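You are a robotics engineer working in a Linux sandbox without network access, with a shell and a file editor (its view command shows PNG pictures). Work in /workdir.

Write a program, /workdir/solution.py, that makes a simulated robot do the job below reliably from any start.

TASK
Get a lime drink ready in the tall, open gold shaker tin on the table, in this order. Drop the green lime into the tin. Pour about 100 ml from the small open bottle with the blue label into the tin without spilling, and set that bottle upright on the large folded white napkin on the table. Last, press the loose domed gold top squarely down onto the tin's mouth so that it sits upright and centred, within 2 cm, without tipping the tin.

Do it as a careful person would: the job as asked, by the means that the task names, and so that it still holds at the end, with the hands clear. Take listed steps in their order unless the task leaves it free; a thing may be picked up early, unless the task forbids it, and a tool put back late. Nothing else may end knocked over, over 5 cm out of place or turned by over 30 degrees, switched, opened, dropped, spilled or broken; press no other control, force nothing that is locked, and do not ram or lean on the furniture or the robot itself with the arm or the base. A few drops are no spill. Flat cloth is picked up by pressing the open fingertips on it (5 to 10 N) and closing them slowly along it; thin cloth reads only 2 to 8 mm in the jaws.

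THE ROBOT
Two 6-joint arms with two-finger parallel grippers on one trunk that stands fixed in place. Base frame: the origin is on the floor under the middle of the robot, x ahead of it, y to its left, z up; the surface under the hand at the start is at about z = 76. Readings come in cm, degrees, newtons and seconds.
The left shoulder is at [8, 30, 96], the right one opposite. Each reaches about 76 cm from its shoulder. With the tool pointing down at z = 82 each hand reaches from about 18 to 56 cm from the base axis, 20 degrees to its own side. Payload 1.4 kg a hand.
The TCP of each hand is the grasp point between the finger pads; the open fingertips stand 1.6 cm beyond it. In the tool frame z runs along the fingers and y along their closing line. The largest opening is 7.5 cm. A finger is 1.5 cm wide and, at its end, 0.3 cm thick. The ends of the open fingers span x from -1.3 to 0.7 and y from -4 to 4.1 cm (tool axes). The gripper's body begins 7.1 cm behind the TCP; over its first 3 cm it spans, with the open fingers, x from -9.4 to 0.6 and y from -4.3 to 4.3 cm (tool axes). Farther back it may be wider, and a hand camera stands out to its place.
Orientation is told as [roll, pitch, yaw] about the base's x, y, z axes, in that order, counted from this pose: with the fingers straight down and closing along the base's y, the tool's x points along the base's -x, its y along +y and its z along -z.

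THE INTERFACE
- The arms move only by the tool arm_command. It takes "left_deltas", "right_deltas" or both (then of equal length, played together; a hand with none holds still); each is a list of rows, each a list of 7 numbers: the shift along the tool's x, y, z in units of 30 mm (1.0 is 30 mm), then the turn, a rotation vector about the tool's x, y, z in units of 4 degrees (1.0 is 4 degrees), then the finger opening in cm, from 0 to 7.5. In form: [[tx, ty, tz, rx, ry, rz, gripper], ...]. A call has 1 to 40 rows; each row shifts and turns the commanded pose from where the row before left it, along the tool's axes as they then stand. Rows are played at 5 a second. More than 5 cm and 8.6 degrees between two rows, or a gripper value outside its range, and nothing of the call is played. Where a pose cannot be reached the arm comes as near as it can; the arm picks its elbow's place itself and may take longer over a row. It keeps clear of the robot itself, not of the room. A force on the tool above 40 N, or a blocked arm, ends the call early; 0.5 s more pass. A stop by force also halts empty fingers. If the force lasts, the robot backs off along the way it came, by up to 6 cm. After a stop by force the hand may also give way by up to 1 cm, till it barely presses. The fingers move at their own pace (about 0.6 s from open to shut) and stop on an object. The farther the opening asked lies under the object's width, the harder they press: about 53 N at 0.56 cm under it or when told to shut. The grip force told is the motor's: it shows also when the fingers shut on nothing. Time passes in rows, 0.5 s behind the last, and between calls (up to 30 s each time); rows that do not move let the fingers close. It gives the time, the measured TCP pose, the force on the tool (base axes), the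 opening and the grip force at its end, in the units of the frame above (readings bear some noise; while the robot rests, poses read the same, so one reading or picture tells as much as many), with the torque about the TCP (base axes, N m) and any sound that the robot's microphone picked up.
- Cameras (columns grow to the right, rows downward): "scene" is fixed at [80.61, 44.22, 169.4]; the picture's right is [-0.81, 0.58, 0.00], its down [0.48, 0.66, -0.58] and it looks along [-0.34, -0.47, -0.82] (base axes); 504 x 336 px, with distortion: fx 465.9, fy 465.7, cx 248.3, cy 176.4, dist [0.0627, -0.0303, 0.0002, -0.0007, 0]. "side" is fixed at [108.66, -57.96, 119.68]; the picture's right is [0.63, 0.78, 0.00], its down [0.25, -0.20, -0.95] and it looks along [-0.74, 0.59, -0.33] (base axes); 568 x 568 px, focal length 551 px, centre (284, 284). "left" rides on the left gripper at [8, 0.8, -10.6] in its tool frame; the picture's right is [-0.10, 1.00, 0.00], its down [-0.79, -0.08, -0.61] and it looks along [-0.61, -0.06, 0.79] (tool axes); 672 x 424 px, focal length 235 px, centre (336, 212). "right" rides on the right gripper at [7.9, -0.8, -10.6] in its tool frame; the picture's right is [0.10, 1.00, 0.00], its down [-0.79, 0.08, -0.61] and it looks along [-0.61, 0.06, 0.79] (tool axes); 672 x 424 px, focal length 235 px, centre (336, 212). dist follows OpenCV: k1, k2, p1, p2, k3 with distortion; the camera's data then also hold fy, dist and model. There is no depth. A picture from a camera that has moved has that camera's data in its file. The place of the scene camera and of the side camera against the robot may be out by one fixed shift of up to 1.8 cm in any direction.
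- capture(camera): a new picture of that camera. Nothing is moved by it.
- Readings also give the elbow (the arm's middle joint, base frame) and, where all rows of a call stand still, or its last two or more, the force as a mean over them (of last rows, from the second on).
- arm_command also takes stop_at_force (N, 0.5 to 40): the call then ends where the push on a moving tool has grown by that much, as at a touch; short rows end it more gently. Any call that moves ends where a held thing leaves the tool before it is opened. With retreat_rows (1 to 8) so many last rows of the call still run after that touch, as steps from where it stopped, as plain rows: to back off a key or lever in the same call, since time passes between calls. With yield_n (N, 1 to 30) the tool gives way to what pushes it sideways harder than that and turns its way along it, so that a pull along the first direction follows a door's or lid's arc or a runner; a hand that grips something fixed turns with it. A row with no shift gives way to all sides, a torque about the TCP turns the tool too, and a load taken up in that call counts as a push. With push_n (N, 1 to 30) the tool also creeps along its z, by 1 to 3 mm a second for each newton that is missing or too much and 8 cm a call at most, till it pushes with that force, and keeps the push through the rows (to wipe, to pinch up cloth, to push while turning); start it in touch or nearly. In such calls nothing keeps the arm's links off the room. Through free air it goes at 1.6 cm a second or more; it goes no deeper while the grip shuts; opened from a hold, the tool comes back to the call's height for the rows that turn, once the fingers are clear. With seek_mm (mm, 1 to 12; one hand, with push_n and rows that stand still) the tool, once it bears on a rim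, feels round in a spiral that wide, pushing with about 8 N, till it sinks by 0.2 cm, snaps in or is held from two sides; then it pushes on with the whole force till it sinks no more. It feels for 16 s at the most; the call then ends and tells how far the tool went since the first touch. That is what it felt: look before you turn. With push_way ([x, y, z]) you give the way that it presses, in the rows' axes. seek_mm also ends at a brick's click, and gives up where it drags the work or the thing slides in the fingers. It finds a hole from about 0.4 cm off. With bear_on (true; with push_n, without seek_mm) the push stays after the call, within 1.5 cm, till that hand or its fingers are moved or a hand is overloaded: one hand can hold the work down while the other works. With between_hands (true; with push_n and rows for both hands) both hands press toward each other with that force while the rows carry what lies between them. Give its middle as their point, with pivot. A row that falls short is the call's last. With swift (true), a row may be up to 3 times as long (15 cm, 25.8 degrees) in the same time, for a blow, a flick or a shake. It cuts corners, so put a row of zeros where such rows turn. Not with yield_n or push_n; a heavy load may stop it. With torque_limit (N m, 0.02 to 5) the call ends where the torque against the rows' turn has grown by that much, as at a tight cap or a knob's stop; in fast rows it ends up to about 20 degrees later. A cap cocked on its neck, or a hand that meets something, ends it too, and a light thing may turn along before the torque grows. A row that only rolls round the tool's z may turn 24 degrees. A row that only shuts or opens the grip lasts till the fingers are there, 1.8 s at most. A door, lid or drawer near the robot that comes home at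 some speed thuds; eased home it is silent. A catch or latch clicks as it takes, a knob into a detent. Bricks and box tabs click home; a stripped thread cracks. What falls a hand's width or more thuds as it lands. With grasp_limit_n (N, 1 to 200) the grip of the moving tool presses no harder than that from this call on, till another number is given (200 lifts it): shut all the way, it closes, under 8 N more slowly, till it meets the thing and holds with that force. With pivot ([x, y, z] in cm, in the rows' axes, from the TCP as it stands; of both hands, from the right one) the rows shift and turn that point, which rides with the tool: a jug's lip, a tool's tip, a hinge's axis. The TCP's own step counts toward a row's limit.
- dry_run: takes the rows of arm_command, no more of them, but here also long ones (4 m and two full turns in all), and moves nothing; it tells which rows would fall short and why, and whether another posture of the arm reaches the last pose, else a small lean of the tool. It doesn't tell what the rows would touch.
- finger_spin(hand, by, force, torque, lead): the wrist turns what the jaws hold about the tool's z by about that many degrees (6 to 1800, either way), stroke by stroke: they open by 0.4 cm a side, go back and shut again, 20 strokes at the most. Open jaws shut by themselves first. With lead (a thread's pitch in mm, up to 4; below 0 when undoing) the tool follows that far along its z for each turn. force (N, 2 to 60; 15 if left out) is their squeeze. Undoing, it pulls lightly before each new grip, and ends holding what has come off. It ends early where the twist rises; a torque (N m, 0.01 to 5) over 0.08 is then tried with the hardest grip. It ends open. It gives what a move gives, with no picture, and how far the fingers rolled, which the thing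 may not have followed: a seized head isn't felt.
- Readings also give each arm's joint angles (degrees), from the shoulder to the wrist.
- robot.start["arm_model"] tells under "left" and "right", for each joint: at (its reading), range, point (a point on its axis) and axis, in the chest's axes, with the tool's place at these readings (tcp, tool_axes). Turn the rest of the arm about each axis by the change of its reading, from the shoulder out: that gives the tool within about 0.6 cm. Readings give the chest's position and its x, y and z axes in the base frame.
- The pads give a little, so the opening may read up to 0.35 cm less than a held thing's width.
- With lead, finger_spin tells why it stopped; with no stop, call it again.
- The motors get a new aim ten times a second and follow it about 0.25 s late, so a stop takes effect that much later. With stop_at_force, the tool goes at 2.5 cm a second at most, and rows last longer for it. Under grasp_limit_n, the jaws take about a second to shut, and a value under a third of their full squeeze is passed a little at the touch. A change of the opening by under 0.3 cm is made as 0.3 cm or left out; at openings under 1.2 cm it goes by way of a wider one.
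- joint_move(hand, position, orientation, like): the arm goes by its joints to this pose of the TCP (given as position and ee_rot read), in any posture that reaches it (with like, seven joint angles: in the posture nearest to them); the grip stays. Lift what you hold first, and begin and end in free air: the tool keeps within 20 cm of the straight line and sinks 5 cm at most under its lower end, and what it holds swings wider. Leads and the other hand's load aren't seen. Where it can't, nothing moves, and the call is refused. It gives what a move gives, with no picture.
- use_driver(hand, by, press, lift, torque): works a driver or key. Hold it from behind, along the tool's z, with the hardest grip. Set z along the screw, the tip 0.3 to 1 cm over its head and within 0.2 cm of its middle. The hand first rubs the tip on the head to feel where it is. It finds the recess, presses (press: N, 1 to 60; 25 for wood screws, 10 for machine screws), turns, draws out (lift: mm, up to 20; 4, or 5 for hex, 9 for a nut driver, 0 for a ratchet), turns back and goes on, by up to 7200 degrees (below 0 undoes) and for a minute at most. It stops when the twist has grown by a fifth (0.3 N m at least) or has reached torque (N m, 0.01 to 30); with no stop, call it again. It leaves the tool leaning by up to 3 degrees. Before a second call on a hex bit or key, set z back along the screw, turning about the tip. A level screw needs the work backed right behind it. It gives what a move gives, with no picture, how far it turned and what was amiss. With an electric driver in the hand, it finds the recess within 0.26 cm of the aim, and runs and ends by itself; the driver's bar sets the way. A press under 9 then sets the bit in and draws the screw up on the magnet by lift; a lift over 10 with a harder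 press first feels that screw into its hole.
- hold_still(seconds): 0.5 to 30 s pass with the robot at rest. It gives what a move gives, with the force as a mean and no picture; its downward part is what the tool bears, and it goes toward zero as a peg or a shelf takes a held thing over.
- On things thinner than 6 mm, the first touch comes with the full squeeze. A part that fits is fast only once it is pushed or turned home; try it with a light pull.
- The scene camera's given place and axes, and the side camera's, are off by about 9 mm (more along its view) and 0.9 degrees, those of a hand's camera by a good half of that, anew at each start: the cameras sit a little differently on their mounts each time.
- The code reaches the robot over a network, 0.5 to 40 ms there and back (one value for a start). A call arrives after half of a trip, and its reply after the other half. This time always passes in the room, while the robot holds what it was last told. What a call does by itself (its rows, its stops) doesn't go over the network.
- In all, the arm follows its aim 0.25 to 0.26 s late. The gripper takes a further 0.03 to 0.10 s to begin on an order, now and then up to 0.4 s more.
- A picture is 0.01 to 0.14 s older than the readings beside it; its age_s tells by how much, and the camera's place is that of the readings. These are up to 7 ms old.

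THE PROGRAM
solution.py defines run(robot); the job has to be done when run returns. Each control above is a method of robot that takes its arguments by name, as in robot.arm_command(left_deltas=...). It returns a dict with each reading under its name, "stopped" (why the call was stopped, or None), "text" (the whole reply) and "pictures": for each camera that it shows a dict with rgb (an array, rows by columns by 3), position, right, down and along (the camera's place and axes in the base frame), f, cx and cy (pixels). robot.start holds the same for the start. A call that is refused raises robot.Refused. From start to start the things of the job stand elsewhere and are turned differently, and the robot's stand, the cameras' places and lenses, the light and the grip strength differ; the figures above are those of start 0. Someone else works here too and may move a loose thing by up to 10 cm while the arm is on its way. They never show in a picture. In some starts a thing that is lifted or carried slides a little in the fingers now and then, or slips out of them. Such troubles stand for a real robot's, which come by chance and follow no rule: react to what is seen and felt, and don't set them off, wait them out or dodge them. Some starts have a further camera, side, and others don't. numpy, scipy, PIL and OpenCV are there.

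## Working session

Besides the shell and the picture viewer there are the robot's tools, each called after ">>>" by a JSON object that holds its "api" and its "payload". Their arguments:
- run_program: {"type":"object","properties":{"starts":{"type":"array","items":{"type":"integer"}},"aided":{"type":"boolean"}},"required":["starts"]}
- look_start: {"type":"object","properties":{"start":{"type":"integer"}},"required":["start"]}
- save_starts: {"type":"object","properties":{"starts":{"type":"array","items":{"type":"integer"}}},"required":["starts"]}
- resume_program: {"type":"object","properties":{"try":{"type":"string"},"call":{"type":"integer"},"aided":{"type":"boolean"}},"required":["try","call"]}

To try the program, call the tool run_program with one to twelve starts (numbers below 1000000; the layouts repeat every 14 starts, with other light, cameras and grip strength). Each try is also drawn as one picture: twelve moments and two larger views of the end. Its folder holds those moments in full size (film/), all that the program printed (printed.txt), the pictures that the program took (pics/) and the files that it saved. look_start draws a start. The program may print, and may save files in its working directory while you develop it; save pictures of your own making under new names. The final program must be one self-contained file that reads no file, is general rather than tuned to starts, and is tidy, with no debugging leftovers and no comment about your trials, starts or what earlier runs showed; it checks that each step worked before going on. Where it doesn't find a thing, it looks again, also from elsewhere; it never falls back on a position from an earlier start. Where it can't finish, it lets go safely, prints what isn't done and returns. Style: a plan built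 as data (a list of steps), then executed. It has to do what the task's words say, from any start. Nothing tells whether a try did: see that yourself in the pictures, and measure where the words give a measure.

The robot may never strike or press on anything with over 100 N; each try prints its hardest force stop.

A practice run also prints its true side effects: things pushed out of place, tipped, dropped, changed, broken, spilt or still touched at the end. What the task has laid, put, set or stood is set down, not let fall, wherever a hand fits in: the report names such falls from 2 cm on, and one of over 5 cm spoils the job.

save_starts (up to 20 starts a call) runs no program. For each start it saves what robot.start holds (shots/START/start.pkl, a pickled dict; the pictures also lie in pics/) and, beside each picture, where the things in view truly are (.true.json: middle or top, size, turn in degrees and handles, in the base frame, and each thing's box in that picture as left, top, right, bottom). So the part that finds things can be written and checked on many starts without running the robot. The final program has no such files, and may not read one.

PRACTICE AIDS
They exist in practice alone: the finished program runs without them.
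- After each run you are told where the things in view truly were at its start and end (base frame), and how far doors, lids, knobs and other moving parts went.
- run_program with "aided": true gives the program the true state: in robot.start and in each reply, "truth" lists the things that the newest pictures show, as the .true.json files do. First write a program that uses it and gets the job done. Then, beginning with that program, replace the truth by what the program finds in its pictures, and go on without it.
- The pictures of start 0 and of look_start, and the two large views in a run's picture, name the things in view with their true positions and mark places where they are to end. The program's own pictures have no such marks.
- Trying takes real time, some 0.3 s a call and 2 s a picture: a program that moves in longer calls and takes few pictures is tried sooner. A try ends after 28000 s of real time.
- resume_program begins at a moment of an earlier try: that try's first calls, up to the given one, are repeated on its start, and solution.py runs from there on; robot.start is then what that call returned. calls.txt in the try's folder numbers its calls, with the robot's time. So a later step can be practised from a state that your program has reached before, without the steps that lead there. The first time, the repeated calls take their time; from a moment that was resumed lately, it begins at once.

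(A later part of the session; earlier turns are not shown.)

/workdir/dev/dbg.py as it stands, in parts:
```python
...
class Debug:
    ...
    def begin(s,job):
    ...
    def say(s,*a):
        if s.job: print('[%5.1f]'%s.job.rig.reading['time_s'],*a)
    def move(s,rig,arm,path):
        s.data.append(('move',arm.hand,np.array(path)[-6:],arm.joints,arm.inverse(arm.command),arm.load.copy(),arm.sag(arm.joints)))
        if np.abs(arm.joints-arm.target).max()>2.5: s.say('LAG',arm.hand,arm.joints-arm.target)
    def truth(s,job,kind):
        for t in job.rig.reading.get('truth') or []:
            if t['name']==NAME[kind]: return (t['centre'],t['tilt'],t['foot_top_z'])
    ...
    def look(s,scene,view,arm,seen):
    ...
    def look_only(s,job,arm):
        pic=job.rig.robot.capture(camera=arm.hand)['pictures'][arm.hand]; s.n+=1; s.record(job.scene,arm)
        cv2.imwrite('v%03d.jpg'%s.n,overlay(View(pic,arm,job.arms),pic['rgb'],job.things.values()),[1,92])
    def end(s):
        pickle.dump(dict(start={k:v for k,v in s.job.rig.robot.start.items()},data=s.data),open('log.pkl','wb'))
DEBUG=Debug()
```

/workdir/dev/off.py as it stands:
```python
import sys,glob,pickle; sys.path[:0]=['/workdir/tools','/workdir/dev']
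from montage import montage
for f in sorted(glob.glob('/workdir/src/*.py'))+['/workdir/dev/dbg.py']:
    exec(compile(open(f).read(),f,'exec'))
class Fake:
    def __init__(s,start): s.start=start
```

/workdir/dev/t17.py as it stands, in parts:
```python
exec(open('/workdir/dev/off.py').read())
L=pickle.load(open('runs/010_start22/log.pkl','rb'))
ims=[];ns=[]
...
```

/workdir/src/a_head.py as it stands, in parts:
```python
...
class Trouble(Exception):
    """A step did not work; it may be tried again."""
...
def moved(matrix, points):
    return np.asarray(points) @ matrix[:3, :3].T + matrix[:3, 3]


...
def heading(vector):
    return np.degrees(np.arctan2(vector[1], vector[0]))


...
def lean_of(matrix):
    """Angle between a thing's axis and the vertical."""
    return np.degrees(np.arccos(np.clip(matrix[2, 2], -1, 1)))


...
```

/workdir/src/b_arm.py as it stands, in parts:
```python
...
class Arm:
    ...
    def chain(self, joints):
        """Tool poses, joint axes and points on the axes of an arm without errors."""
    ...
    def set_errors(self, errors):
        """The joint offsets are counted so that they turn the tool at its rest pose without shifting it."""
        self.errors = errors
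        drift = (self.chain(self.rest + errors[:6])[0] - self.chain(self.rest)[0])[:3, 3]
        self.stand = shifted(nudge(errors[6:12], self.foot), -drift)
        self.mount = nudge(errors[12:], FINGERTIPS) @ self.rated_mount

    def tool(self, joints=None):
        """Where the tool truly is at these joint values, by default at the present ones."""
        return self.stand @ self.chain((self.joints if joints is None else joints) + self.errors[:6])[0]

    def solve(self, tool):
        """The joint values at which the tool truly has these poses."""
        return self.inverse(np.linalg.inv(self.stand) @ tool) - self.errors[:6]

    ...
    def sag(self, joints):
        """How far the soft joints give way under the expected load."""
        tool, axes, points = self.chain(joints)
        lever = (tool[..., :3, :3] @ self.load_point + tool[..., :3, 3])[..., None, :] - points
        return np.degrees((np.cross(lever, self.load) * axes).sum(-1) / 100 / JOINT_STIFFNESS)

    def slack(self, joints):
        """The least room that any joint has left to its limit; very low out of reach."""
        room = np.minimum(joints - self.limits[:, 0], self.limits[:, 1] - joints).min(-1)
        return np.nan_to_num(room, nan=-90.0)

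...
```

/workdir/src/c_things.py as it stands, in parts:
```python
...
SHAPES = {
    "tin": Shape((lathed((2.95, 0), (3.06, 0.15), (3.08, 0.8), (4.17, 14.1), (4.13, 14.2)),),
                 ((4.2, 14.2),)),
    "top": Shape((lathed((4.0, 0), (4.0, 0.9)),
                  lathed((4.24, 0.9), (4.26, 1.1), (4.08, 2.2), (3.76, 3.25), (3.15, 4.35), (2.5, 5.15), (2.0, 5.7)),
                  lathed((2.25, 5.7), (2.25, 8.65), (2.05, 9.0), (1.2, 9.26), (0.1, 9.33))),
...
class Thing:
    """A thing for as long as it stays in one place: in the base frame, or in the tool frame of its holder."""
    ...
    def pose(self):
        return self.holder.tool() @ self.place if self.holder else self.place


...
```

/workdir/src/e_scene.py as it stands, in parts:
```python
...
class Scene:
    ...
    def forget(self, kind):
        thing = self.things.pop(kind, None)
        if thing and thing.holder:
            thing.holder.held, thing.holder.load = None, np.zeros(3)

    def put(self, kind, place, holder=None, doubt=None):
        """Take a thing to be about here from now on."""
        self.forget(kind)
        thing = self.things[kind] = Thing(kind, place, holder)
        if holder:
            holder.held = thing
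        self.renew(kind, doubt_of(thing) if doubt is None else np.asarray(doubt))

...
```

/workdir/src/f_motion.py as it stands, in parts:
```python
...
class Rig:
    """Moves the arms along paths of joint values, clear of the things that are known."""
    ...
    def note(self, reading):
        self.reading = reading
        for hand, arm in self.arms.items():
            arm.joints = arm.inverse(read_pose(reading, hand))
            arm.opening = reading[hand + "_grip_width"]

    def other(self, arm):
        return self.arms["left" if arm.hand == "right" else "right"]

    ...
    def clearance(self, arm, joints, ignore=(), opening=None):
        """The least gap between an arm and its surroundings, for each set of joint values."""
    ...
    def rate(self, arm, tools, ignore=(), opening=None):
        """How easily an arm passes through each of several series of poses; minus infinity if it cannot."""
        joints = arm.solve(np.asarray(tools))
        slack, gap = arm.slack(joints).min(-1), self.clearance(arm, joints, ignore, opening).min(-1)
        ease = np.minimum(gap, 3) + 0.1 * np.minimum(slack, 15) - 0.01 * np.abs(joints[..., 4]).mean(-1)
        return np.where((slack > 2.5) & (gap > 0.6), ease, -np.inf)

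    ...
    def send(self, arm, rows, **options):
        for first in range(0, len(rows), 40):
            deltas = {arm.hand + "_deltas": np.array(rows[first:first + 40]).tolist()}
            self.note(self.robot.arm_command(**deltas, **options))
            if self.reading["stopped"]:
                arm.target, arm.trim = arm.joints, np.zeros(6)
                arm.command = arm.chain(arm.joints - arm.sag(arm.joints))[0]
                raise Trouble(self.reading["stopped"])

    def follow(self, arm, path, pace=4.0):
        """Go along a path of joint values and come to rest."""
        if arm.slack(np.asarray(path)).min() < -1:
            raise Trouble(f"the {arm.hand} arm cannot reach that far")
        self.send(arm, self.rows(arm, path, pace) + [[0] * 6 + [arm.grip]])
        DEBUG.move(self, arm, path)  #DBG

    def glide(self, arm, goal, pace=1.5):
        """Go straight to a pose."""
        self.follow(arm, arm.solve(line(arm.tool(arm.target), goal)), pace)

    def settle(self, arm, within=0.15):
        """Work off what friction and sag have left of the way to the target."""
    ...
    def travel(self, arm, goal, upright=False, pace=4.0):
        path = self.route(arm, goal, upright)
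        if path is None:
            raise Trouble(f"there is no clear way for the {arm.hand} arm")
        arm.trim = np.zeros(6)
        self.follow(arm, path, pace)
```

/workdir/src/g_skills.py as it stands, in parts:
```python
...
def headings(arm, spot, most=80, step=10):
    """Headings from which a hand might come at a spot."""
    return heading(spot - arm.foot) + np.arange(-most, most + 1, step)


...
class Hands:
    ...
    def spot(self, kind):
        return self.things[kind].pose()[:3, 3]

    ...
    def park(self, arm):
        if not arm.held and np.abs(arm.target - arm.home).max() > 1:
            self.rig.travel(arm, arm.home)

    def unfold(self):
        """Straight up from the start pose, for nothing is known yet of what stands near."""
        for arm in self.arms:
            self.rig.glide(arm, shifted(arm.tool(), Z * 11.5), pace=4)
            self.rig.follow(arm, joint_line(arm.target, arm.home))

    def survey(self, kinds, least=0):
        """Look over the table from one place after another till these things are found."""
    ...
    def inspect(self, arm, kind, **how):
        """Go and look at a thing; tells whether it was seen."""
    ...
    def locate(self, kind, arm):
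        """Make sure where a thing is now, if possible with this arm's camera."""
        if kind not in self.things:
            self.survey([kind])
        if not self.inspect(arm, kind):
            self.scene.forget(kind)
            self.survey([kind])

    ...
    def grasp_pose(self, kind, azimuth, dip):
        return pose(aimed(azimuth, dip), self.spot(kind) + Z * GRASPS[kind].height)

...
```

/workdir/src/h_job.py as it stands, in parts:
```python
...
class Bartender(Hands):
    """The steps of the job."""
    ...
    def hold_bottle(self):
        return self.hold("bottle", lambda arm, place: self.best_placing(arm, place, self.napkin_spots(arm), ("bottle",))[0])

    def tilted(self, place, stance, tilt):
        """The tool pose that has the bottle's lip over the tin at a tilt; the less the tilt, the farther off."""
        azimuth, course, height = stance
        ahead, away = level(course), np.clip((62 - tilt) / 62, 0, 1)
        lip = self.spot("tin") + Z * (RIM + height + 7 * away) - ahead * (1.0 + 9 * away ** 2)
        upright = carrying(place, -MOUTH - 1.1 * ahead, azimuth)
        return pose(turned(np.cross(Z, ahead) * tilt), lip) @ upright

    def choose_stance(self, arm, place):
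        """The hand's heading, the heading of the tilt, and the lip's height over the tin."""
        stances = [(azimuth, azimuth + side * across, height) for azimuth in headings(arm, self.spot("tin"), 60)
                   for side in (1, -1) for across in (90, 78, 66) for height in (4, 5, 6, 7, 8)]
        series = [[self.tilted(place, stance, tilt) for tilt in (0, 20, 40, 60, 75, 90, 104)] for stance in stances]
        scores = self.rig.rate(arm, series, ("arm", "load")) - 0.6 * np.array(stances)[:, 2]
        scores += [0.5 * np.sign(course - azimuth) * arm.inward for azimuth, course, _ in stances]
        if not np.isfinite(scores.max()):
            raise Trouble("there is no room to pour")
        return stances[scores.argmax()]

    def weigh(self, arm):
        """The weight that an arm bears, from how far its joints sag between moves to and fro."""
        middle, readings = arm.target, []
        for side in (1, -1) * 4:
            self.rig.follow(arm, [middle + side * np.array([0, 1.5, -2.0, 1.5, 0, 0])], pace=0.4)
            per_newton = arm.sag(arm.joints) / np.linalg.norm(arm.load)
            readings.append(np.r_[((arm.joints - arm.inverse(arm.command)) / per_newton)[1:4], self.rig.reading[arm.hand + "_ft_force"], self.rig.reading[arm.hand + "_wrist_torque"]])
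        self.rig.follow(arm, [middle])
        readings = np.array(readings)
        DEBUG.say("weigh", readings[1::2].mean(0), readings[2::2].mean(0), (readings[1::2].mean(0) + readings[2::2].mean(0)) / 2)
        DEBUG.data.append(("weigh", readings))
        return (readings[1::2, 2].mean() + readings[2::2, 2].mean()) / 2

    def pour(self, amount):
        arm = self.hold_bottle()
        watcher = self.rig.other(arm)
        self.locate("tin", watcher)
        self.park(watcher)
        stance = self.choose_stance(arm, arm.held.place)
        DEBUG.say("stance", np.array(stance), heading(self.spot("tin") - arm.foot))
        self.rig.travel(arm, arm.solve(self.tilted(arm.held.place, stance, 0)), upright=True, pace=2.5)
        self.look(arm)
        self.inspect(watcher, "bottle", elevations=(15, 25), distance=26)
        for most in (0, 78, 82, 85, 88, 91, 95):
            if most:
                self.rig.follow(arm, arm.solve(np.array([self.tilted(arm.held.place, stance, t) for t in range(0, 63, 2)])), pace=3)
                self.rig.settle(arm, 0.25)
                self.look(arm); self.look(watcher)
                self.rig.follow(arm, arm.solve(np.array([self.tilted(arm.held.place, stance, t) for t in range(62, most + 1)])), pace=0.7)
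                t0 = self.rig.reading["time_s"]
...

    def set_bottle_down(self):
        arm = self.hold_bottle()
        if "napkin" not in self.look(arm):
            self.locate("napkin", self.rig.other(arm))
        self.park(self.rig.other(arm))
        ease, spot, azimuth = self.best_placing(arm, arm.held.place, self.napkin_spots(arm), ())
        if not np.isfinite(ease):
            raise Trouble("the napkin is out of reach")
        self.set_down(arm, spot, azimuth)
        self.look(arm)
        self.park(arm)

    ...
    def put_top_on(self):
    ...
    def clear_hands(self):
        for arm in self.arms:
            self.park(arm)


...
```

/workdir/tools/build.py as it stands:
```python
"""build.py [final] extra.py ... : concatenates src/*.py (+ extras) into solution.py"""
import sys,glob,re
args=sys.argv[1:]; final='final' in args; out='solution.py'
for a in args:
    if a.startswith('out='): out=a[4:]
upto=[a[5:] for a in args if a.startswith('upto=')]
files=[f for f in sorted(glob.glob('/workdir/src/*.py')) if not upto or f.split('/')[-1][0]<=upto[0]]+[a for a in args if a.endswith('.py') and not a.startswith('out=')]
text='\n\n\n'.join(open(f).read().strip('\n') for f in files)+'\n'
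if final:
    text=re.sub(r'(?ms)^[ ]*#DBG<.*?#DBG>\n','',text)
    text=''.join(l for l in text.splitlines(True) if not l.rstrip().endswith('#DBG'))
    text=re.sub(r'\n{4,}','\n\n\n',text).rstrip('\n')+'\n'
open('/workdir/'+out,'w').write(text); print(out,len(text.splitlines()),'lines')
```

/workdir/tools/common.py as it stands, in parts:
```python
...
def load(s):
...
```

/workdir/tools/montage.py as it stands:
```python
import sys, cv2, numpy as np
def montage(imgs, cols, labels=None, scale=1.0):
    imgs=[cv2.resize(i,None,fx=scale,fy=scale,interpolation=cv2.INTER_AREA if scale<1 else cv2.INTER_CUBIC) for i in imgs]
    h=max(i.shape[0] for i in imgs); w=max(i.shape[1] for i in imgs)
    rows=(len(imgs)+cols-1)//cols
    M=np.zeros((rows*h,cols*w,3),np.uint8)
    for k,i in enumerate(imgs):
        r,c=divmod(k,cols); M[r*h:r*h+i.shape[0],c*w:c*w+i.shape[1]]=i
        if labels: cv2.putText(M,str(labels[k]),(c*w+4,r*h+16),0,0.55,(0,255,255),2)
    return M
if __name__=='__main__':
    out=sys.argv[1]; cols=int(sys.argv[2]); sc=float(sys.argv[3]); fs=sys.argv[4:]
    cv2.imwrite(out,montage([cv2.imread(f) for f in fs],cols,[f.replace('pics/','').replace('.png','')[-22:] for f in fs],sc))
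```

```bash
cd /workdir && grep -A200 'j4 slow' runs/011_start22/printed.txt
```

```text
[101.1] j4 slow per N [0.39 0.3  1.01]
[[ 0.53  1.01  2.79  0.43  1.05  2.88 -4.1  -1.7  -3.1   0.   -0.03  0.03]
 [ 0.72  0.75  3.08  0.73  0.85  2.98 -3.9  -0.9  -4.    0.02 -0.02 -0.06]
 [ 0.76  0.71  2.94  0.73  0.75  2.88 -2.2  -1.   -2.7   0.    0.01 -0.04]
 [ 0.76  0.89  2.39  0.73  0.85  2.48 -2.5   0.   -2.5  -0.03  0.02 -0.03]]
[[ 0.65  0.74  3.86  0.55  0.88  3.69 -1.   -0.5  -2.   -0.06  0.09  0.  ]
 [ 0.8   0.65  4.2   0.75  0.78  4.09 -2.1  -0.4  -3.1   0.    0.03 -0.07]
 [ 0.82  0.74  3.36  0.75  0.88  3.29  0.3  -0.4  -1.9   0.    0.05  0.06]
 [ 0.83  0.78  3.48  0.75  0.88  3.39 -0.9  -0.2  -2.5   0.03  0.03  0.  ]]
mean [ 0.78  0.75  3.24  0.74  0.83  3.18 -1.88 -0.48 -2.78  0.    0.02 -0.02]
[113.2] j4 fast per N [0.39 0.3  1.01]
[[ 0.82  0.8   2.54  0.83  0.85  2.48 -0.7  -0.8  -3.    0.   -0.05  0.03]
 [ 0.81  0.82  2.37  0.73  0.95  2.38  1.9   0.8  -2.2   0.   -0.04  0.01]
 [ 0.83  0.81  2.29  0.73  0.95  2.28  0.9   0.   -2.7  -0.02 -0.07 -0.02]
 [ 0.82  0.96  2.31  0.73  1.05  2.28  1.7   0.7  -2.4   0.01 -0.06 -0.01]]
[[ 0.76  0.93  3.82  0.75  0.88  3.79 -0.1   0.1  -2.2  -0.01  0.06  0.02]
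 [ 0.86  0.83  3.86  0.75  0.98  3.79  0.4   0.5  -3.    0.01  0.09  0.02]
 [ 0.85  0.86  4.08  0.75  0.98  4.09  0.3  -0.3  -2.4   0.    0.07  0.03]
 [ 0.77  1.02  3.77  0.75  1.08  3.69  3.7   1.6  -3.9  -0.02  0.1  -0.07]]
mean [ 0.82  0.88  3.11  0.74  1.    3.08  1.48  0.55 -2.77 -0.    0.01 -0.01]
[154.7] all slow per N [0.39 0.3  1.01]
[[-0.08  2.04  2.23 -0.15  2.16  2.24 -4.9  -1.7  -2.8   0.    0.    0.03]
 [-0.15  2.16  2.19 -0.25  2.26  2.24 -6.3  -0.8  -3.5   0.01 -0.06 -0.01]
 [-0.05  2.01  2.64 -0.05  1.96  2.74 -5.8  -0.8  -2.5  -0.03  0.03  0.  ]
 [-0.21  2.16  2.55 -0.25  2.26  2.54 -6.3  -1.6  -3.7   0.01 -0.01  0.04]]
[[ 1.7   1.05  2.96  1.73  1.07  2.93  4.6   1.3  -4.   -0.02  0.    0.04]
 [ 1.8   0.78  3.28  1.73  0.87  3.23  6.2   1.5  -2.   -0.04  0.05  0.05]
 [ 1.83  0.82  3.53  1.83  0.77  3.63  5.2   2.1  -4.   -0.01  0.08 -0.06]
 [ 1.77  0.58  3.64  1.73  0.67  3.63  6.1   1.1  -3.3  -0.05  0.01  0.02]]
mean [ 0.83  1.42  2.97  0.79  1.47  3.   -0.15  0.25 -3.17 -0.02  0.02  0.01]
[209.1] all same sense per N [0.39 0.3  1.01]
[[-0.09  1.51  2.54 -0.08  1.63  2.49 -2.1  -0.3  -1.5  -0.03 -0.01  0.03]
 [-0.11  1.09  2.31 -0.18  1.23  2.19 -0.5   0.3   0.    0.01 -0.02 -0.01]
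 [-0.29  1.37  2.43 -0.38  1.53  2.29  0.   -0.4  -0.6  -0.01  0.09 -0.03]
 [-0.42  1.67  2.17 -0.48  1.83  2.09  0.4  -0.9  -1.8   0.   -0.02  0.03]]
[[ 1.75  1.63  3.42  1.76  1.7   3.37  2.1   0.4  -4.9  -0.03  0.06  0.01]
 [ 1.79  1.67  3.44  1.76  1.8   3.37 -0.2  -0.5  -6.   -0.02 -0.03 -0.02]
 [ 1.64  1.66  3.62  1.56  1.8   3.67  2.8   1.   -4.2  -0.02  0.03 -0.01]
 [ 1.38  2.32  3.24  1.36  2.3   3.37  2.6   0.8  -4.6  -0.01  0.06  0.02]]
mean [ 0.66  1.63  2.87  0.6   1.75  2.83  0.85  0.05 -2.87 -0.01  0.02 -0.  ]
[294.2] all same sense, rest per N [0.39 0.3  1.01]
[[-0.45  1.82  2.29 -0.48  1.93  2.29 -1.9  -0.5  -1.2   0.02 -0.05  0.01]
 [-0.6   2.    2.13 -0.68  2.03  2.19  0.   -0.5  -0.5   0.01  0.02  0.01]
 [-0.63  2.14  2.1  -0.68  2.23  2.09 -0.8  -0.3  -1.1   0.01 -0.04  0.  ]
 [-0.81  2.18  2.38 -0.88  2.33  2.29 -2.9  -0.5  -2.   -0.01 -0.02  0.  ]]
[[ 1.25  2.26  3.52  1.26  2.4   3.47  1.    0.4  -5.2   0.03  0.01  0.  ]
 [ 1.05  2.36  3.44  1.06  2.4   3.37  2.5   0.4  -4.9  -0.01  0.08  0.01]
 [ 1.1   2.73  3.04  1.06  2.8   3.07  0.7   0.   -6.3  -0.04  0.05  0.  ]
 [ 0.83  2.88  3.21  0.76  3.    3.17  0.    0.2  -5.   -0.01  0.02 -0.08]]
mean [ 0.16  2.38  2.72  0.1   2.46  2.69 -0.08 -0.12 -3.3  -0.01  0.02 -0.01]
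[358.3] j4 wide per N [0.39 0.3  1.01]
[[-0.64  2.15  2.26 -0.69  2.24  2.26  0.9   0.3  -1.   -0.01 -0.01 -0.09]
 [-0.58  2.6   2.37 -0.59  2.64  2.26 -2.9  -1.1  -3.4  -0.02 -0.04 -0.02]
 [-0.5   2.56  2.19 -0.59  2.74  2.16 -1.1  -0.2  -2.1   0.01  0.01  0.05]
 [-0.4   2.51  2.2  -0.49  2.64  2.26  0.4   0.1  -0.9  -0.02  0.03  0.03]]
[[-0.6   2.79  2.71 -0.63  2.79  2.69 -0.4  -0.4  -1.5  -0.04  0.06  0.01]
 [-0.47  2.7   2.72 -0.53  2.79  2.69 -0.5  -0.1  -2.7  -0.02  0.05  0.  ]
 [-0.42  2.53  3.07 -0.43  2.69  2.89 -2.5  -0.4  -3.   -0.06  0.    0.01]
 [-0.39  2.44  4.12 -0.43  2.59  3.99 -1.7  -0.7  -2.6   0.    0.05  0.02]]
mean [-0.46  2.56  2.78 -0.51  2.68  2.71 -1.38 -0.4  -2.45 -0.02  0.02  0.02]
```

```bash
cd /workdir && cat > dev/exp6.py <<'E'
def run(robot):
    job = Bartender(robot); DEBUG.begin(job); rig=job.rig
    job.unfold(); arm=rig.arms['right']
    middle=np.array([10,20,90,10,0,0.])
    def check(tag):
        out=[]
        for side in (1,-1,1,-1):
            rig.follow(arm,[middle+side*np.array([3,3,3,3,3,3.])],pace=2); out.append(arm.joints-arm.target)
        print(tag,np.mean(out,0)); rig.follow(arm,[middle])
    rig.follow(arm,[middle]); check('start'); check('again')
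    for _ in range(5): rig.send(arm,[[0,0,0.004,0,0,0,7.5]]*40)
    rig.send(arm,[[0,0,-0.8,0,0,0,7.5]]); check('tiny shifts')
    for _ in range(5): rig.send(arm,[[0,0,0,0,0.004,0,7.5]]*40)
    rig.send(arm,[[0,0,0,0,-0.8,0,7.5]]); check('tiny turns')
    for pace in (0.3,1.0,4.0):
        for side in (1,-1)*6: rig.follow(arm,[middle+side*np.array([0,1.5,1.5,1.5,0,0])],pace=pace)
        check('pace %s'%pace)
E
python3 tools/build.py dev/dbg.py dev/exp6.py
```

```text
solution.py 1396 lines
```

>>> {"api": "run_program", "payload": {"starts": [22]}}

```text
start 22: the program ran to its end; ended at 325 s after 88 calls; force stops 0; side effects: none; picture: runs/012_start22/film.png
truly, at the start (base frame, cm): lime middle [42.8, 4.9, 78.3], turned 28.0 degrees; cocktail shaker middle [52.0, 5.0, 83.1], turned -90.0 degrees; soda water bottle middle [42.1, -16.6, 84.1], turned 48.0 degrees; folded napkin middle [70.5, -3.1, 76.3], turned -164.0 degrees; shaker top middle [53.4, 26.3, 80.6], turned -127.0 degrees; dip dish middle [67.0, -31.0, 78.0], turned -90.0 degrees; record brush middle [69.0, 35.0, 77.1], turned -98.0 degrees; tumbler middle [68.0, -46.0, 80.6], turned -90.0 degrees; coaster middle [69.0, 49.0, 76.3], turned -80.0 degrees; wine glass middle [81.0, -41.0, 86.2], turned -90.0 degrees; coaster middle [69.0, 61.0, 76.3], turned -90.0 degrees
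truly, at the end (base frame, cm): lime middle [42.8, 4.9, 78.3], turned 28.0 degrees; cocktail shaker middle [52.0, 5.0, 83.1], turned -90.0 degrees; soda water bottle middle [42.1, -16.6, 84.1], turned 48.0 degrees; folded napkin middle [70.5, -3.1, 76.3], turned -164.0 degrees; shaker top middle [53.4, 26.3, 80.6], turned -127.0 degrees; foil capsule middle [81.9, -12.9, 97.9], turned 90.0 degrees; screw cap middle [81.2, -12.9, 112.7], turned 90.0 degrees; foil capsule middle [83.4, -5.3, 105.1], turned 90.0 degrees; dip dish middle [67.0, -31.0, 78.0], turned -90.0 degrees; screw cap middle [82.1, -5.3, 90.0], turned 90.0 degrees; screw cap middle [81.2, -5.3, 120.2], turned 90.0 degrees; screw cap middle [81.2, 2.4, 97.5], turned 90.0 degrees; screw cap middle [80.3, 2.4, 112.7], turned 90.0 degrees; wine glass middle [81.0, -41.0, 86.2], turned -90.0 degrees; tumbler middle [68.0, -46.0, 80.6], turned -90.0 degrees; black-labelled wine bottle middle [94.4, -12.9, 97.9], turned 90.0 degrees
start [ 0.11 -0.03  0.19  0.05 -0.22 -0.01]
again [ 0.02  0.03  0.16  0.12 -0.19  0.04]
tiny shifts [-0.08 -0.81  0.78  0.33 -0.03  0.02]
tiny turns [-0.11 -0.37 -0.64  1.77  0.   -0.06]
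pace 0.3 [-0.05 -0.3  -0.49  1.62 -0.2  -0.08]
pace 1.0 [-0.14 -0.32 -0.3   1.55 -0.03 -0.2 ]
[299.4] LAG right [-0.18  0.54 -0.31  2.57 -0.14 -0.09]
pace 4.0 [-0.19 -0.2  -0.38  1.77 -0.11 -0.17]
```

```bash
cd /workdir && cat > dev/t18.py <<'E'
exec(open('/workdir/dev/off.py').read())
L=pickle.load(open('runs/010_start22/log.pkl','rb'))
LAY={0:[(51,6.4),(62.5,4.5),(48.7,-12.5),(64,-15),(44,29.8)],1:[(34.3,17.2),(43.4,-4.8),(32.1,-24.5),(65,-7.2),(48.9,22.8)],2:[(48.1,10.6),(42.9,-6.3),(35.4,-18.2),(63,-15.3),(44.4,21.7)],3:[(34.5,-2.9),(51.3,-.1),(41.5,-19.2),(69.2,-16.1),(50.4,22.4)],4:[(47.3,15.7),(48,-4.9),(44,-20.9),(77,-18.6),(60,10.7)],5:[(41.1,-1.5),(59.3,4.1),(52.2,-25.5),(72.8,-14.3),(49.4,23.8)],6:[(43.6,9.6),(45.1,-11.6),(55.7,-10.6),(76.6,-17.2),(56.3,19.4)],7:[(50.9,13.1),(44.9,.5),(51.2,-24.8),(70.4,-10.9),(65.3,8.6)],8:[(42.8,4.9),(52,5),(42.1,-16.6),(70.5,-3.1),(53.4,26.3)],9:[(48.7,18.7),(54.8,-2.7),(44.9,-18),(74.2,-13.9),(62,14.1)],10:[(42.8,10.6),(46.1,-9),(46.1,-24.6),(68.6,-16.6),(57.7,7.8)],11:[(41,21.6),(45.5,.6),(39.6,-24.8),(63.7,-8.5),(62.9,10.5)],12:[(47.6,23.5),(63.9,-.4),(49.5,-4.2),(69,-20),(66,14.2)],13:[(46.3,1.1),(54.8,-16.9),(54.6,-33),(78.1,-19),(51.1,18.5)]}
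pickle.dump(LAY,open('out/lay.pkl','wb'))
for n,lay in LAY.items():
    job=Bartender(Fake(L['start']))
    for a in job.arms: a.joints=a.target=a.home
    for k,p in zip(('lime','tin','bottle','napkin','top'),lay): job.scene.put(k,pose(place=(*p,76)))
    job.scene.forget('lime'); arm=job.arms[1]
    place=np.linalg.inv(job.grasp_pose('bottle',0,20))@job.things['bottle'].place
    job.scene.put('bottle',place,arm); arm.opening=5.3
    txt=''
    for side in (1,-1):
      for across in (110,90,75,60,45,30):
        best=None
        for height in (2,3,4,5,6,7,8,9):
            st=[(az,az+side*across,height) for az in headings(arm,job.spot('tin'),70)]
            ser=np.array([[job.tilted(place,s,t) for t in (0,20,40,60,75,90,102)] for s in st])
            J=arm.solve(ser); ok=(arm.slack(J).min(1)>4)&(job.rig.clearance(arm,J,('load',)).min(1)>1.5)
            if ok.any(): best=(height,round(np.mean([s[0] for s,o in zip(st,ok) if o])-heading(job.spot('tin')-arm.foot)),int(ok.sum())); break
        txt+=' %d:%s'%(side*across,'%d/%d/%d'%best if best else '-')
    print(n,txt)
E
python3 dev/t18.py
```

```text
0  110:- 90:8/-15/6 75:7/0/5 60:7/20/3 45:- 30:- -110:- -90:8/15/6 -75:7/0/5 -60:7/-10/1 -45:- -30:-
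1  110:- 90:8/15/10 75:7/15/10 60:7/15/8 45:6/30/7 30:3/40/5 -110:- -90:8/5/6 -75:7/5/6 -60:7/-5/6 -45:6/-20/5 -30:3/-30/3
2  110:- 90:8/15/10 75:7/15/10 60:7/15/8 45:6/30/7 30:3/40/5 -110:- -90:8/5/6 -75:7/0/7 -60:7/-5/6 -45:6/-20/5 -30:3/-35/4
3  110:- 90:8/0/9 75:7/10/9 60:7/20/7 45:6/30/5 30:3/45/4 -110:- -90:8/20/5 -75:7/10/5 -60:7/0/3 -45:6/-15/2 -30:3/-30/1
4  110:- 90:8/10/9 75:7/10/9 60:7/15/8 45:6/30/7 30:3/40/5 -110:- -90:8/5/6 -75:7/5/6 -60:7/0/5 -45:6/-15/4 -30:3/-30/3
5  110:- 90:8/-10/7 75:7/0/7 60:7/15/4 45:6/35/2 30:- -110:- -90:8/15/6 -75:7/15/4 -60:7/0/1 -45:- -30:-
6  110:- 90:8/20/9 75:7/15/10 60:7/15/8 45:6/30/7 30:3/40/5 -110:- -90:8/-20/9 -75:7/-5/8 -60:7/-10/7 -45:6/-20/5 -30:3/-35/4
7  110:- 90:8/10/9 75:7/10/9 60:7/15/8 45:6/35/6 30:3/40/5 -110:- -90:8/10/5 -75:7/10/5 -60:7/0/5 -45:6/-15/4 -30:3/-30/3
8  110:- 90:8/0/9 75:7/5/8 60:7/15/6 45:6/35/4 30:3/50/1 -110:- -90:8/25/4 -75:7/15/4 -60:7/0/3 -45:- -30:-
9  110:- 90:8/0/9 75:7/5/8 60:7/20/7 45:6/30/5 30:3/45/2 -110:- -90:8/15/6 -75:7/10/5 -60:7/-5/4 -45:6/-15/2 -30:-
10  110:- 90:8/15/10 75:7/15/10 60:7/15/8 45:6/30/7 30:3/40/5 -110:- -90:8/0/7 -75:7/0/7 -60:7/-5/6 -45:6/-20/5 -30:3/-30/3
11  110:- 90:8/10/9 75:7/10/9 60:7/20/7 45:6/30/7 30:3/45/4 -110:- -90:8/10/5 -75:7/10/5 -60:7/0/5 -45:6/-15/4 -30:3/-35/2
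12  110:- 90:8/-10/7 75:7/0/5 60:7/20/3 45:6/40/1 30:- -110:- -90:8/10/7 -75:7/0/5 -60:7/-20/3 -45:6/-40/1 -30:-
13  110:- 90:8/10/9 75:7/10/9 60:7/15/8 45:6/30/7 30:3/45/4 -110:- -90:8/-10/9 -75:7/-10/9 -60:7/-15/8 -45:6/-30/7 -30:3/-45/4
```

```bash
cd /workdir && python3 - <<'E'
p='src/f_motion.py'; s=open(p).read()
s=s.replace('''        DEBUG.move(self, arm, path)  #DBG
''','''        DEBUG.move(self, arm, path)  #DBG
        if np.abs(arm.joints - arm.target).max() > 6:
            self.resume(arm)
            raise Trouble(f"the {arm.hand} arm is held up")
''')
s=s.replace('''                arm.target, arm.trim = arm.joints, np.zeros(6)
                arm.command = arm.chain(arm.joints - arm.sag(arm.joints))[0]
                raise Trouble(self.reading["stopped"])
''','''                self.resume(arm)
                raise Trouble(self.reading["stopped"])

    def resume(self, arm):
        """Start afresh from where an arm has got to."""
        arm.target, arm.trim = arm.joints, np.zeros(6)
        arm.command = arm.chain(arm.joints - arm.sag(arm.joints))[0]
''')
open(p,'w').write(s)
p='src/h_job.py'; s=open(p).read()
a=s.index('    def choose_stance'); b=s.index('    def set_bottle_down')
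s=s[:a]+'''    def choose_stance(self, arm, place):
        """The hand's heading, the heading of the tilt, and the lip's height over the tin."""
        stances = [(azimuth, azimuth + side * across, height) for azimuth in headings(arm, self.spot("tin"), 60)
                   for side in (1, -1) for across in (90, 75, 60) for height in (6, 7, 8)]
        series = [[self.tilted(place, stance, tilt) for tilt in (0, 20, 40, 60, 75, 90, 104)] for stance in stances]
        scores = self.rig.rate(arm, series, ("load",)) - 1.1 * np.array(stances)[:, 2]
        scores += [0.5 * np.sign(course - azimuth) * arm.inward for azimuth, course, _ in stances]
        if not np.isfinite(scores.max()):
            raise Trouble("there is no room to pour")
        return stances[scores.argmax()]

    def pour(self, amount):
        arm = self.hold_bottle()
        watcher = self.rig.other(arm)
        self.locate("tin", watcher)
        self.park(watcher)
        stance = self.choose_stance(arm, arm.held.place)
        DEBUG.say("stance", np.array(stance), heading(self.spot("tin") - arm.foot))
        self.rig.travel(arm, arm.solve(self.tilted(arm.held.place, stance, 0)), upright=True, pace=2.5)
        for most in amount:
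            self.rig.follow(arm, arm.solve(np.array([self.tilted(arm.held.place, stance, t) for t in range(0, 57, 2)])), pace=3)
            self.rig.settle(arm, 0.25)
            self.look(arm); self.look(watcher)
            self.rig.follow(arm, arm.solve(np.array([self.tilted(arm.held.place, stance, t) for t in range(56, most + 1)])), pace=0.7)
            t0 = self.rig.reading["time_s"]
            DEBUG.tag = "flow"
            for wait in (0.5, 1, 2, 4):
                DEBUG.look_only(self, arm)
                self.rig.note(self.rig.robot.hold_still(seconds=wait))
                DEBUG.say("tilt", most, lean_of(arm.held.pose()), DEBUG.truth(self, "bottle"))
            DEBUG.tag = "tilted"
            self.look(arm); self.look(watcher)
            DEBUG.say("TILT", most, lean_of(arm.held.pose()), DEBUG.truth(self, "bottle"), self.rig.reading["time_s"] - t0)
            self.rig.follow(arm, arm.solve(np.array([self.tilted(arm.held.place, stance, t) for t in range(most, -1, -1)])), pace=3)
            self.rig.settle(arm, 0.25)
            self.rig.note(self.rig.robot.hold_still(seconds=1))
            DEBUG.tag = "level"
            self.look(arm); self.look(watcher)
            self.inspect(watcher, "bottle", elevations=(30, 20, 40), distance=22)
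            self.park(watcher)
            DEBUG.tag = ""

'''+s[b:]
open(p,'w').write(s)
E
cat > dev/exp7.py <<'E'
def run(robot):
    job = Bartender(robot); DEBUG.begin(job); rig=job.rig
    try:
        job.unfold(); job.survey(list(SHAPES), least=1)
        job.pour((80,84,88,92,96))
        job.set_bottle_down()
        DEBUG.tag='end'
        for arm in job.arms: job.inspect(arm,'bottle'); job.park(arm)
        DEBUG.tag=''
        job.put_top_on(); job.clear_hands()
    finally:
        DEBUG.end()
E
python3 tools/build.py dev/dbg.py dev/exp7.py
```

```text
solution.py 1387 lines
```

>>> {"api": "run_program", "payload": {"starts": [22,23], "aided": true}}

```text
start 22: the program ran to its end; ended at 437 s after 252 calls; force stops 0; side effects: none; picture: runs/013_start22/film.png
truly, at the start (base frame, cm): lime middle [42.8, 4.9, 78.3], turned 28.0 degrees; cocktail shaker middle [52.0, 5.0, 83.1], turned -90.0 degrees; soda water bottle middle [42.1, -16.6, 84.1], turned 48.0 degrees; folded napkin middle [70.5, -3.1, 76.3], turned -164.0 degrees; shaker top middle [53.4, 26.3, 80.6], turned -127.0 degrees; dip dish middle [67.0, -31.0, 78.0], turned -90.0 degrees; record brush middle [69.0, 35.0, 77.1], turned -98.0 degrees; tumbler middle [68.0, -46.0, 80.6], turned -90.0 degrees; coaster middle [69.0, 49.0, 76.3], turned -80.0 degrees; wine glass middle [81.0, -41.0, 86.2], turned -90.0 degrees; coaster middle [69.0, 61.0, 76.3], turned -90.0 degrees
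truly, at the end (base frame, cm): lime middle [42.8, 4.9, 78.3], turned 28.0 degrees; cocktail shaker middle [52.0, 5.0, 83.1], turned -90.0 degrees; soda water bottle middle [69.8, -3.9, 84.7], turned 15.0 degrees; folded napkin middle [70.5, -3.1, 76.3], turned -164.0 degrees; shaker top middle [52.0, 5.1, 93.8], turned -151.0 degrees
truly, parts that move: middle table drawer slides from 0 (shut) to 330 (open) mm: 0 at the start, 0 to 0 on the way, 0 at the end
l nap[ 0.2  0.1 -0.1] bot[-0.2  0.1  0.3] top[-0.2  0.2  0.1]/1:2 | tin 0.39/0.95 tin 0.39/0.95 tin 0.25/0.74 tin 0.26/0.54
[389.0] look 85 r tin[-0.1  0.1  0. ] lim[-0.1  0.2 -0. ] nap[ 0.2  0.1 -0.1] | tin 0.73/0.73 top 0.28/0.71 bot 0.55/0.55 bot 0.38/0.38 bot 0.31/0.31
[396.1] look 86 l top[-0.2  0.1  0.2]/1:2 | nap 0.13/0.29 nap 0.10/0.17 nap 0.09/0.25
[399.8] look 87 r top[-0.2  0.1  0.2]/2:2 | tin 0.33/0.75 tin 0.33/0.75 tin 0.18/0.43 tin 0.12/0.34 top 0.54/0.65 nap 0.07/0.20 bot 0.29/0.44 bot 0.22/0.52 bot 0.24/0.58
[406.9] look 88 l top[-0.2  0.1  0.1]/0:0 | nap 0.14/0.27 nap 0.07/0.21 nap 0.14/0.25
[406.9] look 89 r top[-0.2  0.1  0.1]/0:0 | nap 0.07/0.21 bot 0.34/0.51 bot 0.29/0.64 bot 0.25/0.59
[406.9] top over tin [0.1  0.05 3.03] 0.18240889207836364 ([52.2, 5.1, 96.9], 0, [92.2, 101.5]) ([52.0, 5.0, 83.1], 0, [76.0, 90.2])
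[410.7] look 90 l top[-0.2  0.1  0.2]/0:0 | nap 0.14/0.29 nap 0.12/0.20
[410.7] look 91 r  | top 0.29/0.62 nap 0.10/0.28 bot 0.34/0.51 bot 0.28/0.61 bot 0.25/0.59
[410.7] top over tin [0.04 0.02 1.8 ] 0.17157632727839678 ([52.1, 5.0, 95.6], 0, [90.9, 100.3]) ([52.0, 5.0, 83.1], 0, [76.0, 90.2])
[413.2] top over tin 1.3 [-0.01  0.02  1.28] 0.10708521827429195 ([52.1, 5.1, 95.1], 0, [90.4, 99.7]) ([52.0, 5.0, 83.1], 0, [76.0, 90.2])
[414.8] top over tin 0.8 [ 0.05 -0.    0.82] 0.1708415534526358 ([52.1, 5.0, 94.6], 0, [90.0, 99.3]) ([52.0, 5.0, 83.1], 0, [76.0, 90.2])
[416.3] top over tin 0.3 [0.04 0.03 0.42] 0.25874935701562785 ([52.1, 5.0, 94.2], 0, [89.6, 98.9]) ([52.0, 5.0, 83.1], 0, [76.0, 90.2])
[417.6] top over tin 0 [ 0.   -0.01  0.2 ] 0.2583763195770505 ([52.1, 5.0, 94.0], 0, [89.3, 98.7]) ([52.0, 5.0, 83.1], 0, [76.0, 90.2])
[418.7] top pressed 2 [-0.11  0.07 -0.03] 0.2550738407980338 ([52.0, 5.1, 93.8], 0, [89.2, 98.5]) ([52.0, 5.0, 83.1], 0, [76.0, 90.2]) 
[419.8] top pressed 4 [-0.15  0.1  -0.07] 0.2557275827443261 ([51.9, 5.1, 93.8], 0, [89.2, 98.5]) ([52.0, 5.0, 83.1], 0, [76.0, 90.2]) 
[420.9] top pressed 8 [-0.2   0.11 -0.13] 0.36252576214343685 ([51.9, 5.1, 93.8], 0, [89.2, 98.5]) ([52.0, 5.0, 83.1], 0, [76.0, 90.2]) 
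[422.1] top pressed 12 [-0.28  0.18 -0.22] 0.610874414122145 ([51.9, 5.1, 93.8], 0, [89.2, 98.5]) ([52.0, 5.0, 83.1], 0, [76.0, 90.2]) 
[423.2] top pressed 0 [-0.07  0.02 -0.01] 0.2909972863123645 ([52.0, 5.1, 93.8], 0, [89.2, 98.5]) ([52.0, 5.0, 83.1], 0, [76.0, 90.2]) 
[425.4] let go top [51.85  5.18 89.3 ] 0.4
[431.4] ([52.0, 5.1, 93.8], 0, [89.2, 98.4]) ([52.0, 5.0, 83.1], 0, [76.0, 90.2])

start 23: the program ran to its end; ended at 393 s after 228 calls; force stops 0; side effects: none; picture: runs/013_start23/film.png
truly, at the start (base frame, cm): lime middle [48.7, 18.7, 78.3], turned -115.0 degrees; cocktail shaker middle [54.8, -2.7, 83.1], turned 158.0 degrees; soda water bottle middle [44.9, -18.0, 84.1], turned -142.0 degrees; folded napkin middle [74.2, -13.9, 76.3], turned 125.0 degrees; shaker top middle [62.0, 14.1, 80.6], turned 2.0 degrees; dip dish middle [72.0, -36.0, 78.0], turned -90.0 degrees; record brush middle [74.0, 30.0, 77.1], turned -98.0 degrees; coaster middle [74.0, 44.0, 76.3], turned -80.0 degrees; tumbler middle [73.0, -51.0, 80.6], turned -90.0 degrees
truly, at the end (base frame, cm): lime middle [48.7, 18.7, 78.3], turned -115.0 degrees; cocktail shaker middle [49.7, -1.3, 83.1], turned 156.0 degrees; soda water bottle middle [73.3, -14.3, 84.7], turned 179.0 degrees; folded napkin middle [74.2, -13.9, 76.3], turned 125.0 degrees; shaker top middle [49.7, -1.4, 93.8], turned -17.0 degrees
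truly, parts that move: middle table drawer slides from 0 (shut) to 330 (open) mm: 0 at the start, 0 to 0 on the way, 0 at the end
t 0.73/0.73
[345.3] look 79 r lim[-0.4  0.4  0. ] tin[-0.2  0.3 -0. ] nap[ 0.1  0.5 -0.1] bot[-0.1  0.4  0.2] | top 0.09/0.19 bot 0.63/0.63 bot 0.24/0.24 bot 0.50/0.50
[352.1] look 80 l top[-0.1  0.4  0. ]/2:1 | top 0.53/0.74 nap 0.12/0.24 nap 0.31/0.42 nap 0.14/0.42
[355.5] look 81 r lim[-0.4  0.3  0. ] top[-0.1  0.4  0.1]/2:1 | tin 0.31/0.74 tin 0.30/0.71 tin 0.13/0.32 nap 0.34/0.43 bot 0.30/0.44 bot 0.24/0.49 bot 0.22/0.45
[362.6] look 82 l top[ 0.   0.3 -0. ]/0:1 | nap 0.12/0.24 nap 0.30/0.39 nap 0.12/0.41
[362.6] look 83 r lim[-0.4  0.3  0. ] top[-0.   0.3 -0. ]/0:1 | top 0.43/0.70 nap 0.12/0.17 bot 0.32/0.46 bot 0.24/0.49 bot 0.20/0.37 bot 0.35/0.48
[362.6] top over tin [ 0.06 -0.09  3.23] 0.17514431687105478 ([49.6, -1.4, 97.2], 1, [92.4, 101.9]) ([49.7, -1.3, 83.1], 0, [76.0, 90.2])
[366.3] look 84 l top[-0.   0.3  0. ]/0:1 | nap 0.12/0.22 nap 0.17/0.22
[366.3] look 85 r lim[-0.4  0.4  0. ] | top 0.38/0.70 nap 0.32/0.44 bot 0.32/0.47 bot 0.22/0.45 bot 0.22/0.46
[366.3] top over tin [ 0.02 -0.02  1.76] 0.05922988220509815 ([49.6, -1.3, 95.7], 1, [91.0, 100.4]) ([49.7, -1.3, 83.1], 0, [76.0, 90.2])
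[369.1] top over tin 1.3 [ 0.02 -0.01  1.29] 0.15092548124480495 ([49.5, -1.3, 95.2], 1, [90.5, 100.0]) ([49.7, -1.3, 83.1], 0, [76.0, 90.2])
[370.7] top over tin 0.8 [-0.02 -0.01  0.72] 0.2489264401035924 ([49.5, -1.3, 94.6], 1, [89.9, 99.4]) ([49.7, -1.3, 83.1], 0, [76.0, 90.2])
[372.2] top over tin 0.3 [ 0.06 -0.08  0.44] 0.4476059206547425 ([49.6, -1.4, 94.4], 1, [89.6, 99.2]) ([49.7, -1.3, 83.1], 0, [76.0, 90.2])
[373.5] top over tin 0 [ 0.07 -0.1   0.21] 0.44752142335895057 ([49.6, -1.4, 94.2], 2, [89.4, 98.9]) ([49.7, -1.3, 83.1], 0, [76.0, 90.2])
[374.7] top pressed 2 [-0.07 -0.01 -0.11] 0.2379143987416537 ([49.5, -1.3, 93.9], 1, [89.2, 98.6]) ([49.7, -1.3, 83.1], 0, [76.0, 90.2]) 
[375.8] top pressed 4 [-0.1   0.07 -0.15] 0.121622147692062 ([49.5, -1.3, 93.9], 1, [89.1, 98.6]) ([49.7, -1.3, 83.1], 0, [76.0, 90.2]) 
[376.9] top pressed 8 [-0.34  0.16 -0.32] 0.4006735660799052 ([49.4, -1.2, 93.8], 1, [89.1, 98.6]) ([49.6, -1.2, 83.1], 1, [76.0, 90.3]) 
[378.1] top pressed 12 [-0.39  0.23 -0.44] 0.5848831144889592 ([49.4, -1.2, 93.8], 1, [89.1, 98.6]) ([49.6, -1.2, 83.1], 1, [76.0, 90.3]) 
[379.2] top pressed 0 [ 0.13 -0.18 -0.06] 0.9519120573732441 ([49.7, -1.4, 93.9], 2, [89.1, 98.7]) ([49.7, -1.3, 83.1], 0, [76.0, 90.2]) 
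[381.4] let go top [49.7  -1.1  89.22] 0.9
[387.4] ([49.7, -1.4, 93.8], 0, [89.2, 98.4]) ([49.7, -1.3, 83.1], 0, [76.0, 90.2])
```

```bash
cd /workdir && grep -E 'TILT|stance|!!|LAG|gripped|let go' runs/013_start2[23]/printed.txt | cut -c1-200; cat > dev/crops.py <<'E'
def load(run):
    L=pickle.load(open(f'/workdir/runs/{run}/log.pkl','rb')); return L,[d[1] for d in L['data'] if d[0]=='look']
def restore(L,e):
    rig=Rig(Fake(L['start']))
    for h,a in rig.arms.items(): a.set_errors(e['errors'][h]); a.joints=a.target=e['joints'][h]; a.opening=e['opening'][h]
    for k,(pl,hd) in e['things'].items():
        rig.things[k]=Thing(k,pl,hd and rig.arms[hd])
        if hd: rig.arms[hd].held=rig.things[k]
    return rig
def crop(e,rig,kind='bottle',T=None,size=(300,500),half=11,mid=8,marks=None):
    im=np.ascontiguousarray(e['pic']['rgb'][:,:,::-1]); T=rig.things[kind].pose() if T is None else T
    a=rig.arms[e['hand']]; S=np.linalg.inv(a.tool()@a.mount)@T
    px=lambda p:p[...,:2]/p[...,2:]*234.8+[335.5,211.5]
    c=moved(S,Z*mid); u=px(c); r=half*234.8/c[2]; v=px(moved(S,Z*(mid+4)))-u
    M=cv2.getRotationMatrix2D(tuple(u),np.degrees(np.arctan2(v[0],-v[1])),size[1]/2/r); M[:,2]+=np.array(size)/2-u
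    out=cv2.warpAffine(im,M,size,flags=cv2.INTER_CUBIC)
    if marks is not None:
        for P,col in marks:
            for q in px(moved(S,P))@M[:,:2].T+M[:,2]: cv2.circle(out,tuple(np.round(q).astype(int).tolist()),1,col,-1)
    return out
E
cat > dev/t19.py <<'E'
exec(open('/workdir/dev/off.py').read()); exec(open('/workdir/dev/crops.py').read())
L,E=load(sys.argv[1])
fl=[e for e in E if e['tag']=='flow']
sel=[fl[i] for i in (0,4,5,6,8,9,12,13,16)]
cv2.imwrite('out/m1.png',montage([np.ascontiguousarray(e['pic']['rgb'][:,:,::-1]) for e in sel],3,[e['n'] for e in sel],0.75))
lv=[e for e in E if e['tag'] in('level','end')]
cv2.imwrite('out/m2.png',montage([crop(e,restore(L,e),size=(200,400)) for e in lv],9,[e['n'] for e in lv],1))
E
python3 dev/t19.py 013_start22
```

```text
runs/013_start22/printed.txt:[ 46.0] gripped bottle 5.29 off centre [-0.02  0.13 -0.05]
runs/013_start22/printed.txt:[ 57.0] stance [ 67.5 127.5   6. ] 37.49934631210077
runs/013_start22/printed.txt:[ 83.9] TILT 80 79.62116853696149 ([57.6, -2.0, 95.1], 80, [90.2, 100.1]) 9.900000000000006
runs/013_start22/printed.txt:[126.1] TILT 84 84.05771324250784 ([57.5, -2.2, 95.7], 84, [91.3, 100.1]) 9.899999999999991
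runs/013_start22/printed.txt:[170.7] TILT 88 87.97759565582167 ([57.5, -2.3, 96.7], 87, [92.7, 100.7]) 9.899999999999977
runs/013_start22/printed.txt:[218.9] TILT 92 92.18418951952368 ([57.4, -2.3, 97.7], 91, [94.0, 101.3]) 10.0
runs/013_start22/printed.txt:[266.7] TILT 96 95.81684069574985 ([57.3, -2.3, 98.3], 95, [94.1, 102.4]) 10.0
runs/013_start22/printed.txt:[342.8] let go bottle [69.59 -3.71 76.92] 0.2
runs/013_start22/printed.txt:[381.2] gripped top 4.5 off centre [0.25 0.06 0.03]
runs/013_start22/printed.txt:[425.4] let go top [51.85  5.18 89.3 ] 0.4
runs/013_start23/printed.txt:[ 49.6] gripped bottle 5.28 off centre [-0.08  0.05 -0.05]
runs/013_start23/printed.txt:[ 61.7] stance [ 63.55 123.55   6.  ] 33.55267232257447
runs/013_start23/printed.txt:[ 88.7] TILT 80 79.8540647264485 ([54.5, -8.6, 95.3], 79, [90.4, 100.1]) 9.900000000000006
runs/013_start23/printed.txt:[130.4] TILT 84 83.74833442887633 ([54.6, -8.8, 95.8], 83, [91.5, 100.0]) 9.900000000000006
runs/013_start23/printed.txt:[174.5] TILT 88 88.20279037568955 ([54.6, -8.7, 96.8], 88, [93.2, 100.4]) 9.900000000000006
runs/013_start23/printed.txt:[218.8] TILT 92 92.61343484546757 ([54.3, -8.7, 97.8], 93, [94.0, 101.5]) 10.0
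runs/013_start23/printed.txt:[265.0] TILT 96 95.91852647053078 ([54.6, -8.6, 98.1], 94, [94.2, 102.0]) 10.099999999999994
runs/013_start23/printed.txt:[305.8] let go bottle [ 73.08 -13.84  76.65] 0.3
runs/013_start23/printed.txt:[338.0] gripped top 4.45 off centre [0.15 0.02 0.08]
runs/013_start23/printed.txt:[381.4] let go top [49.7  -1.1  89.22] 0.9
```

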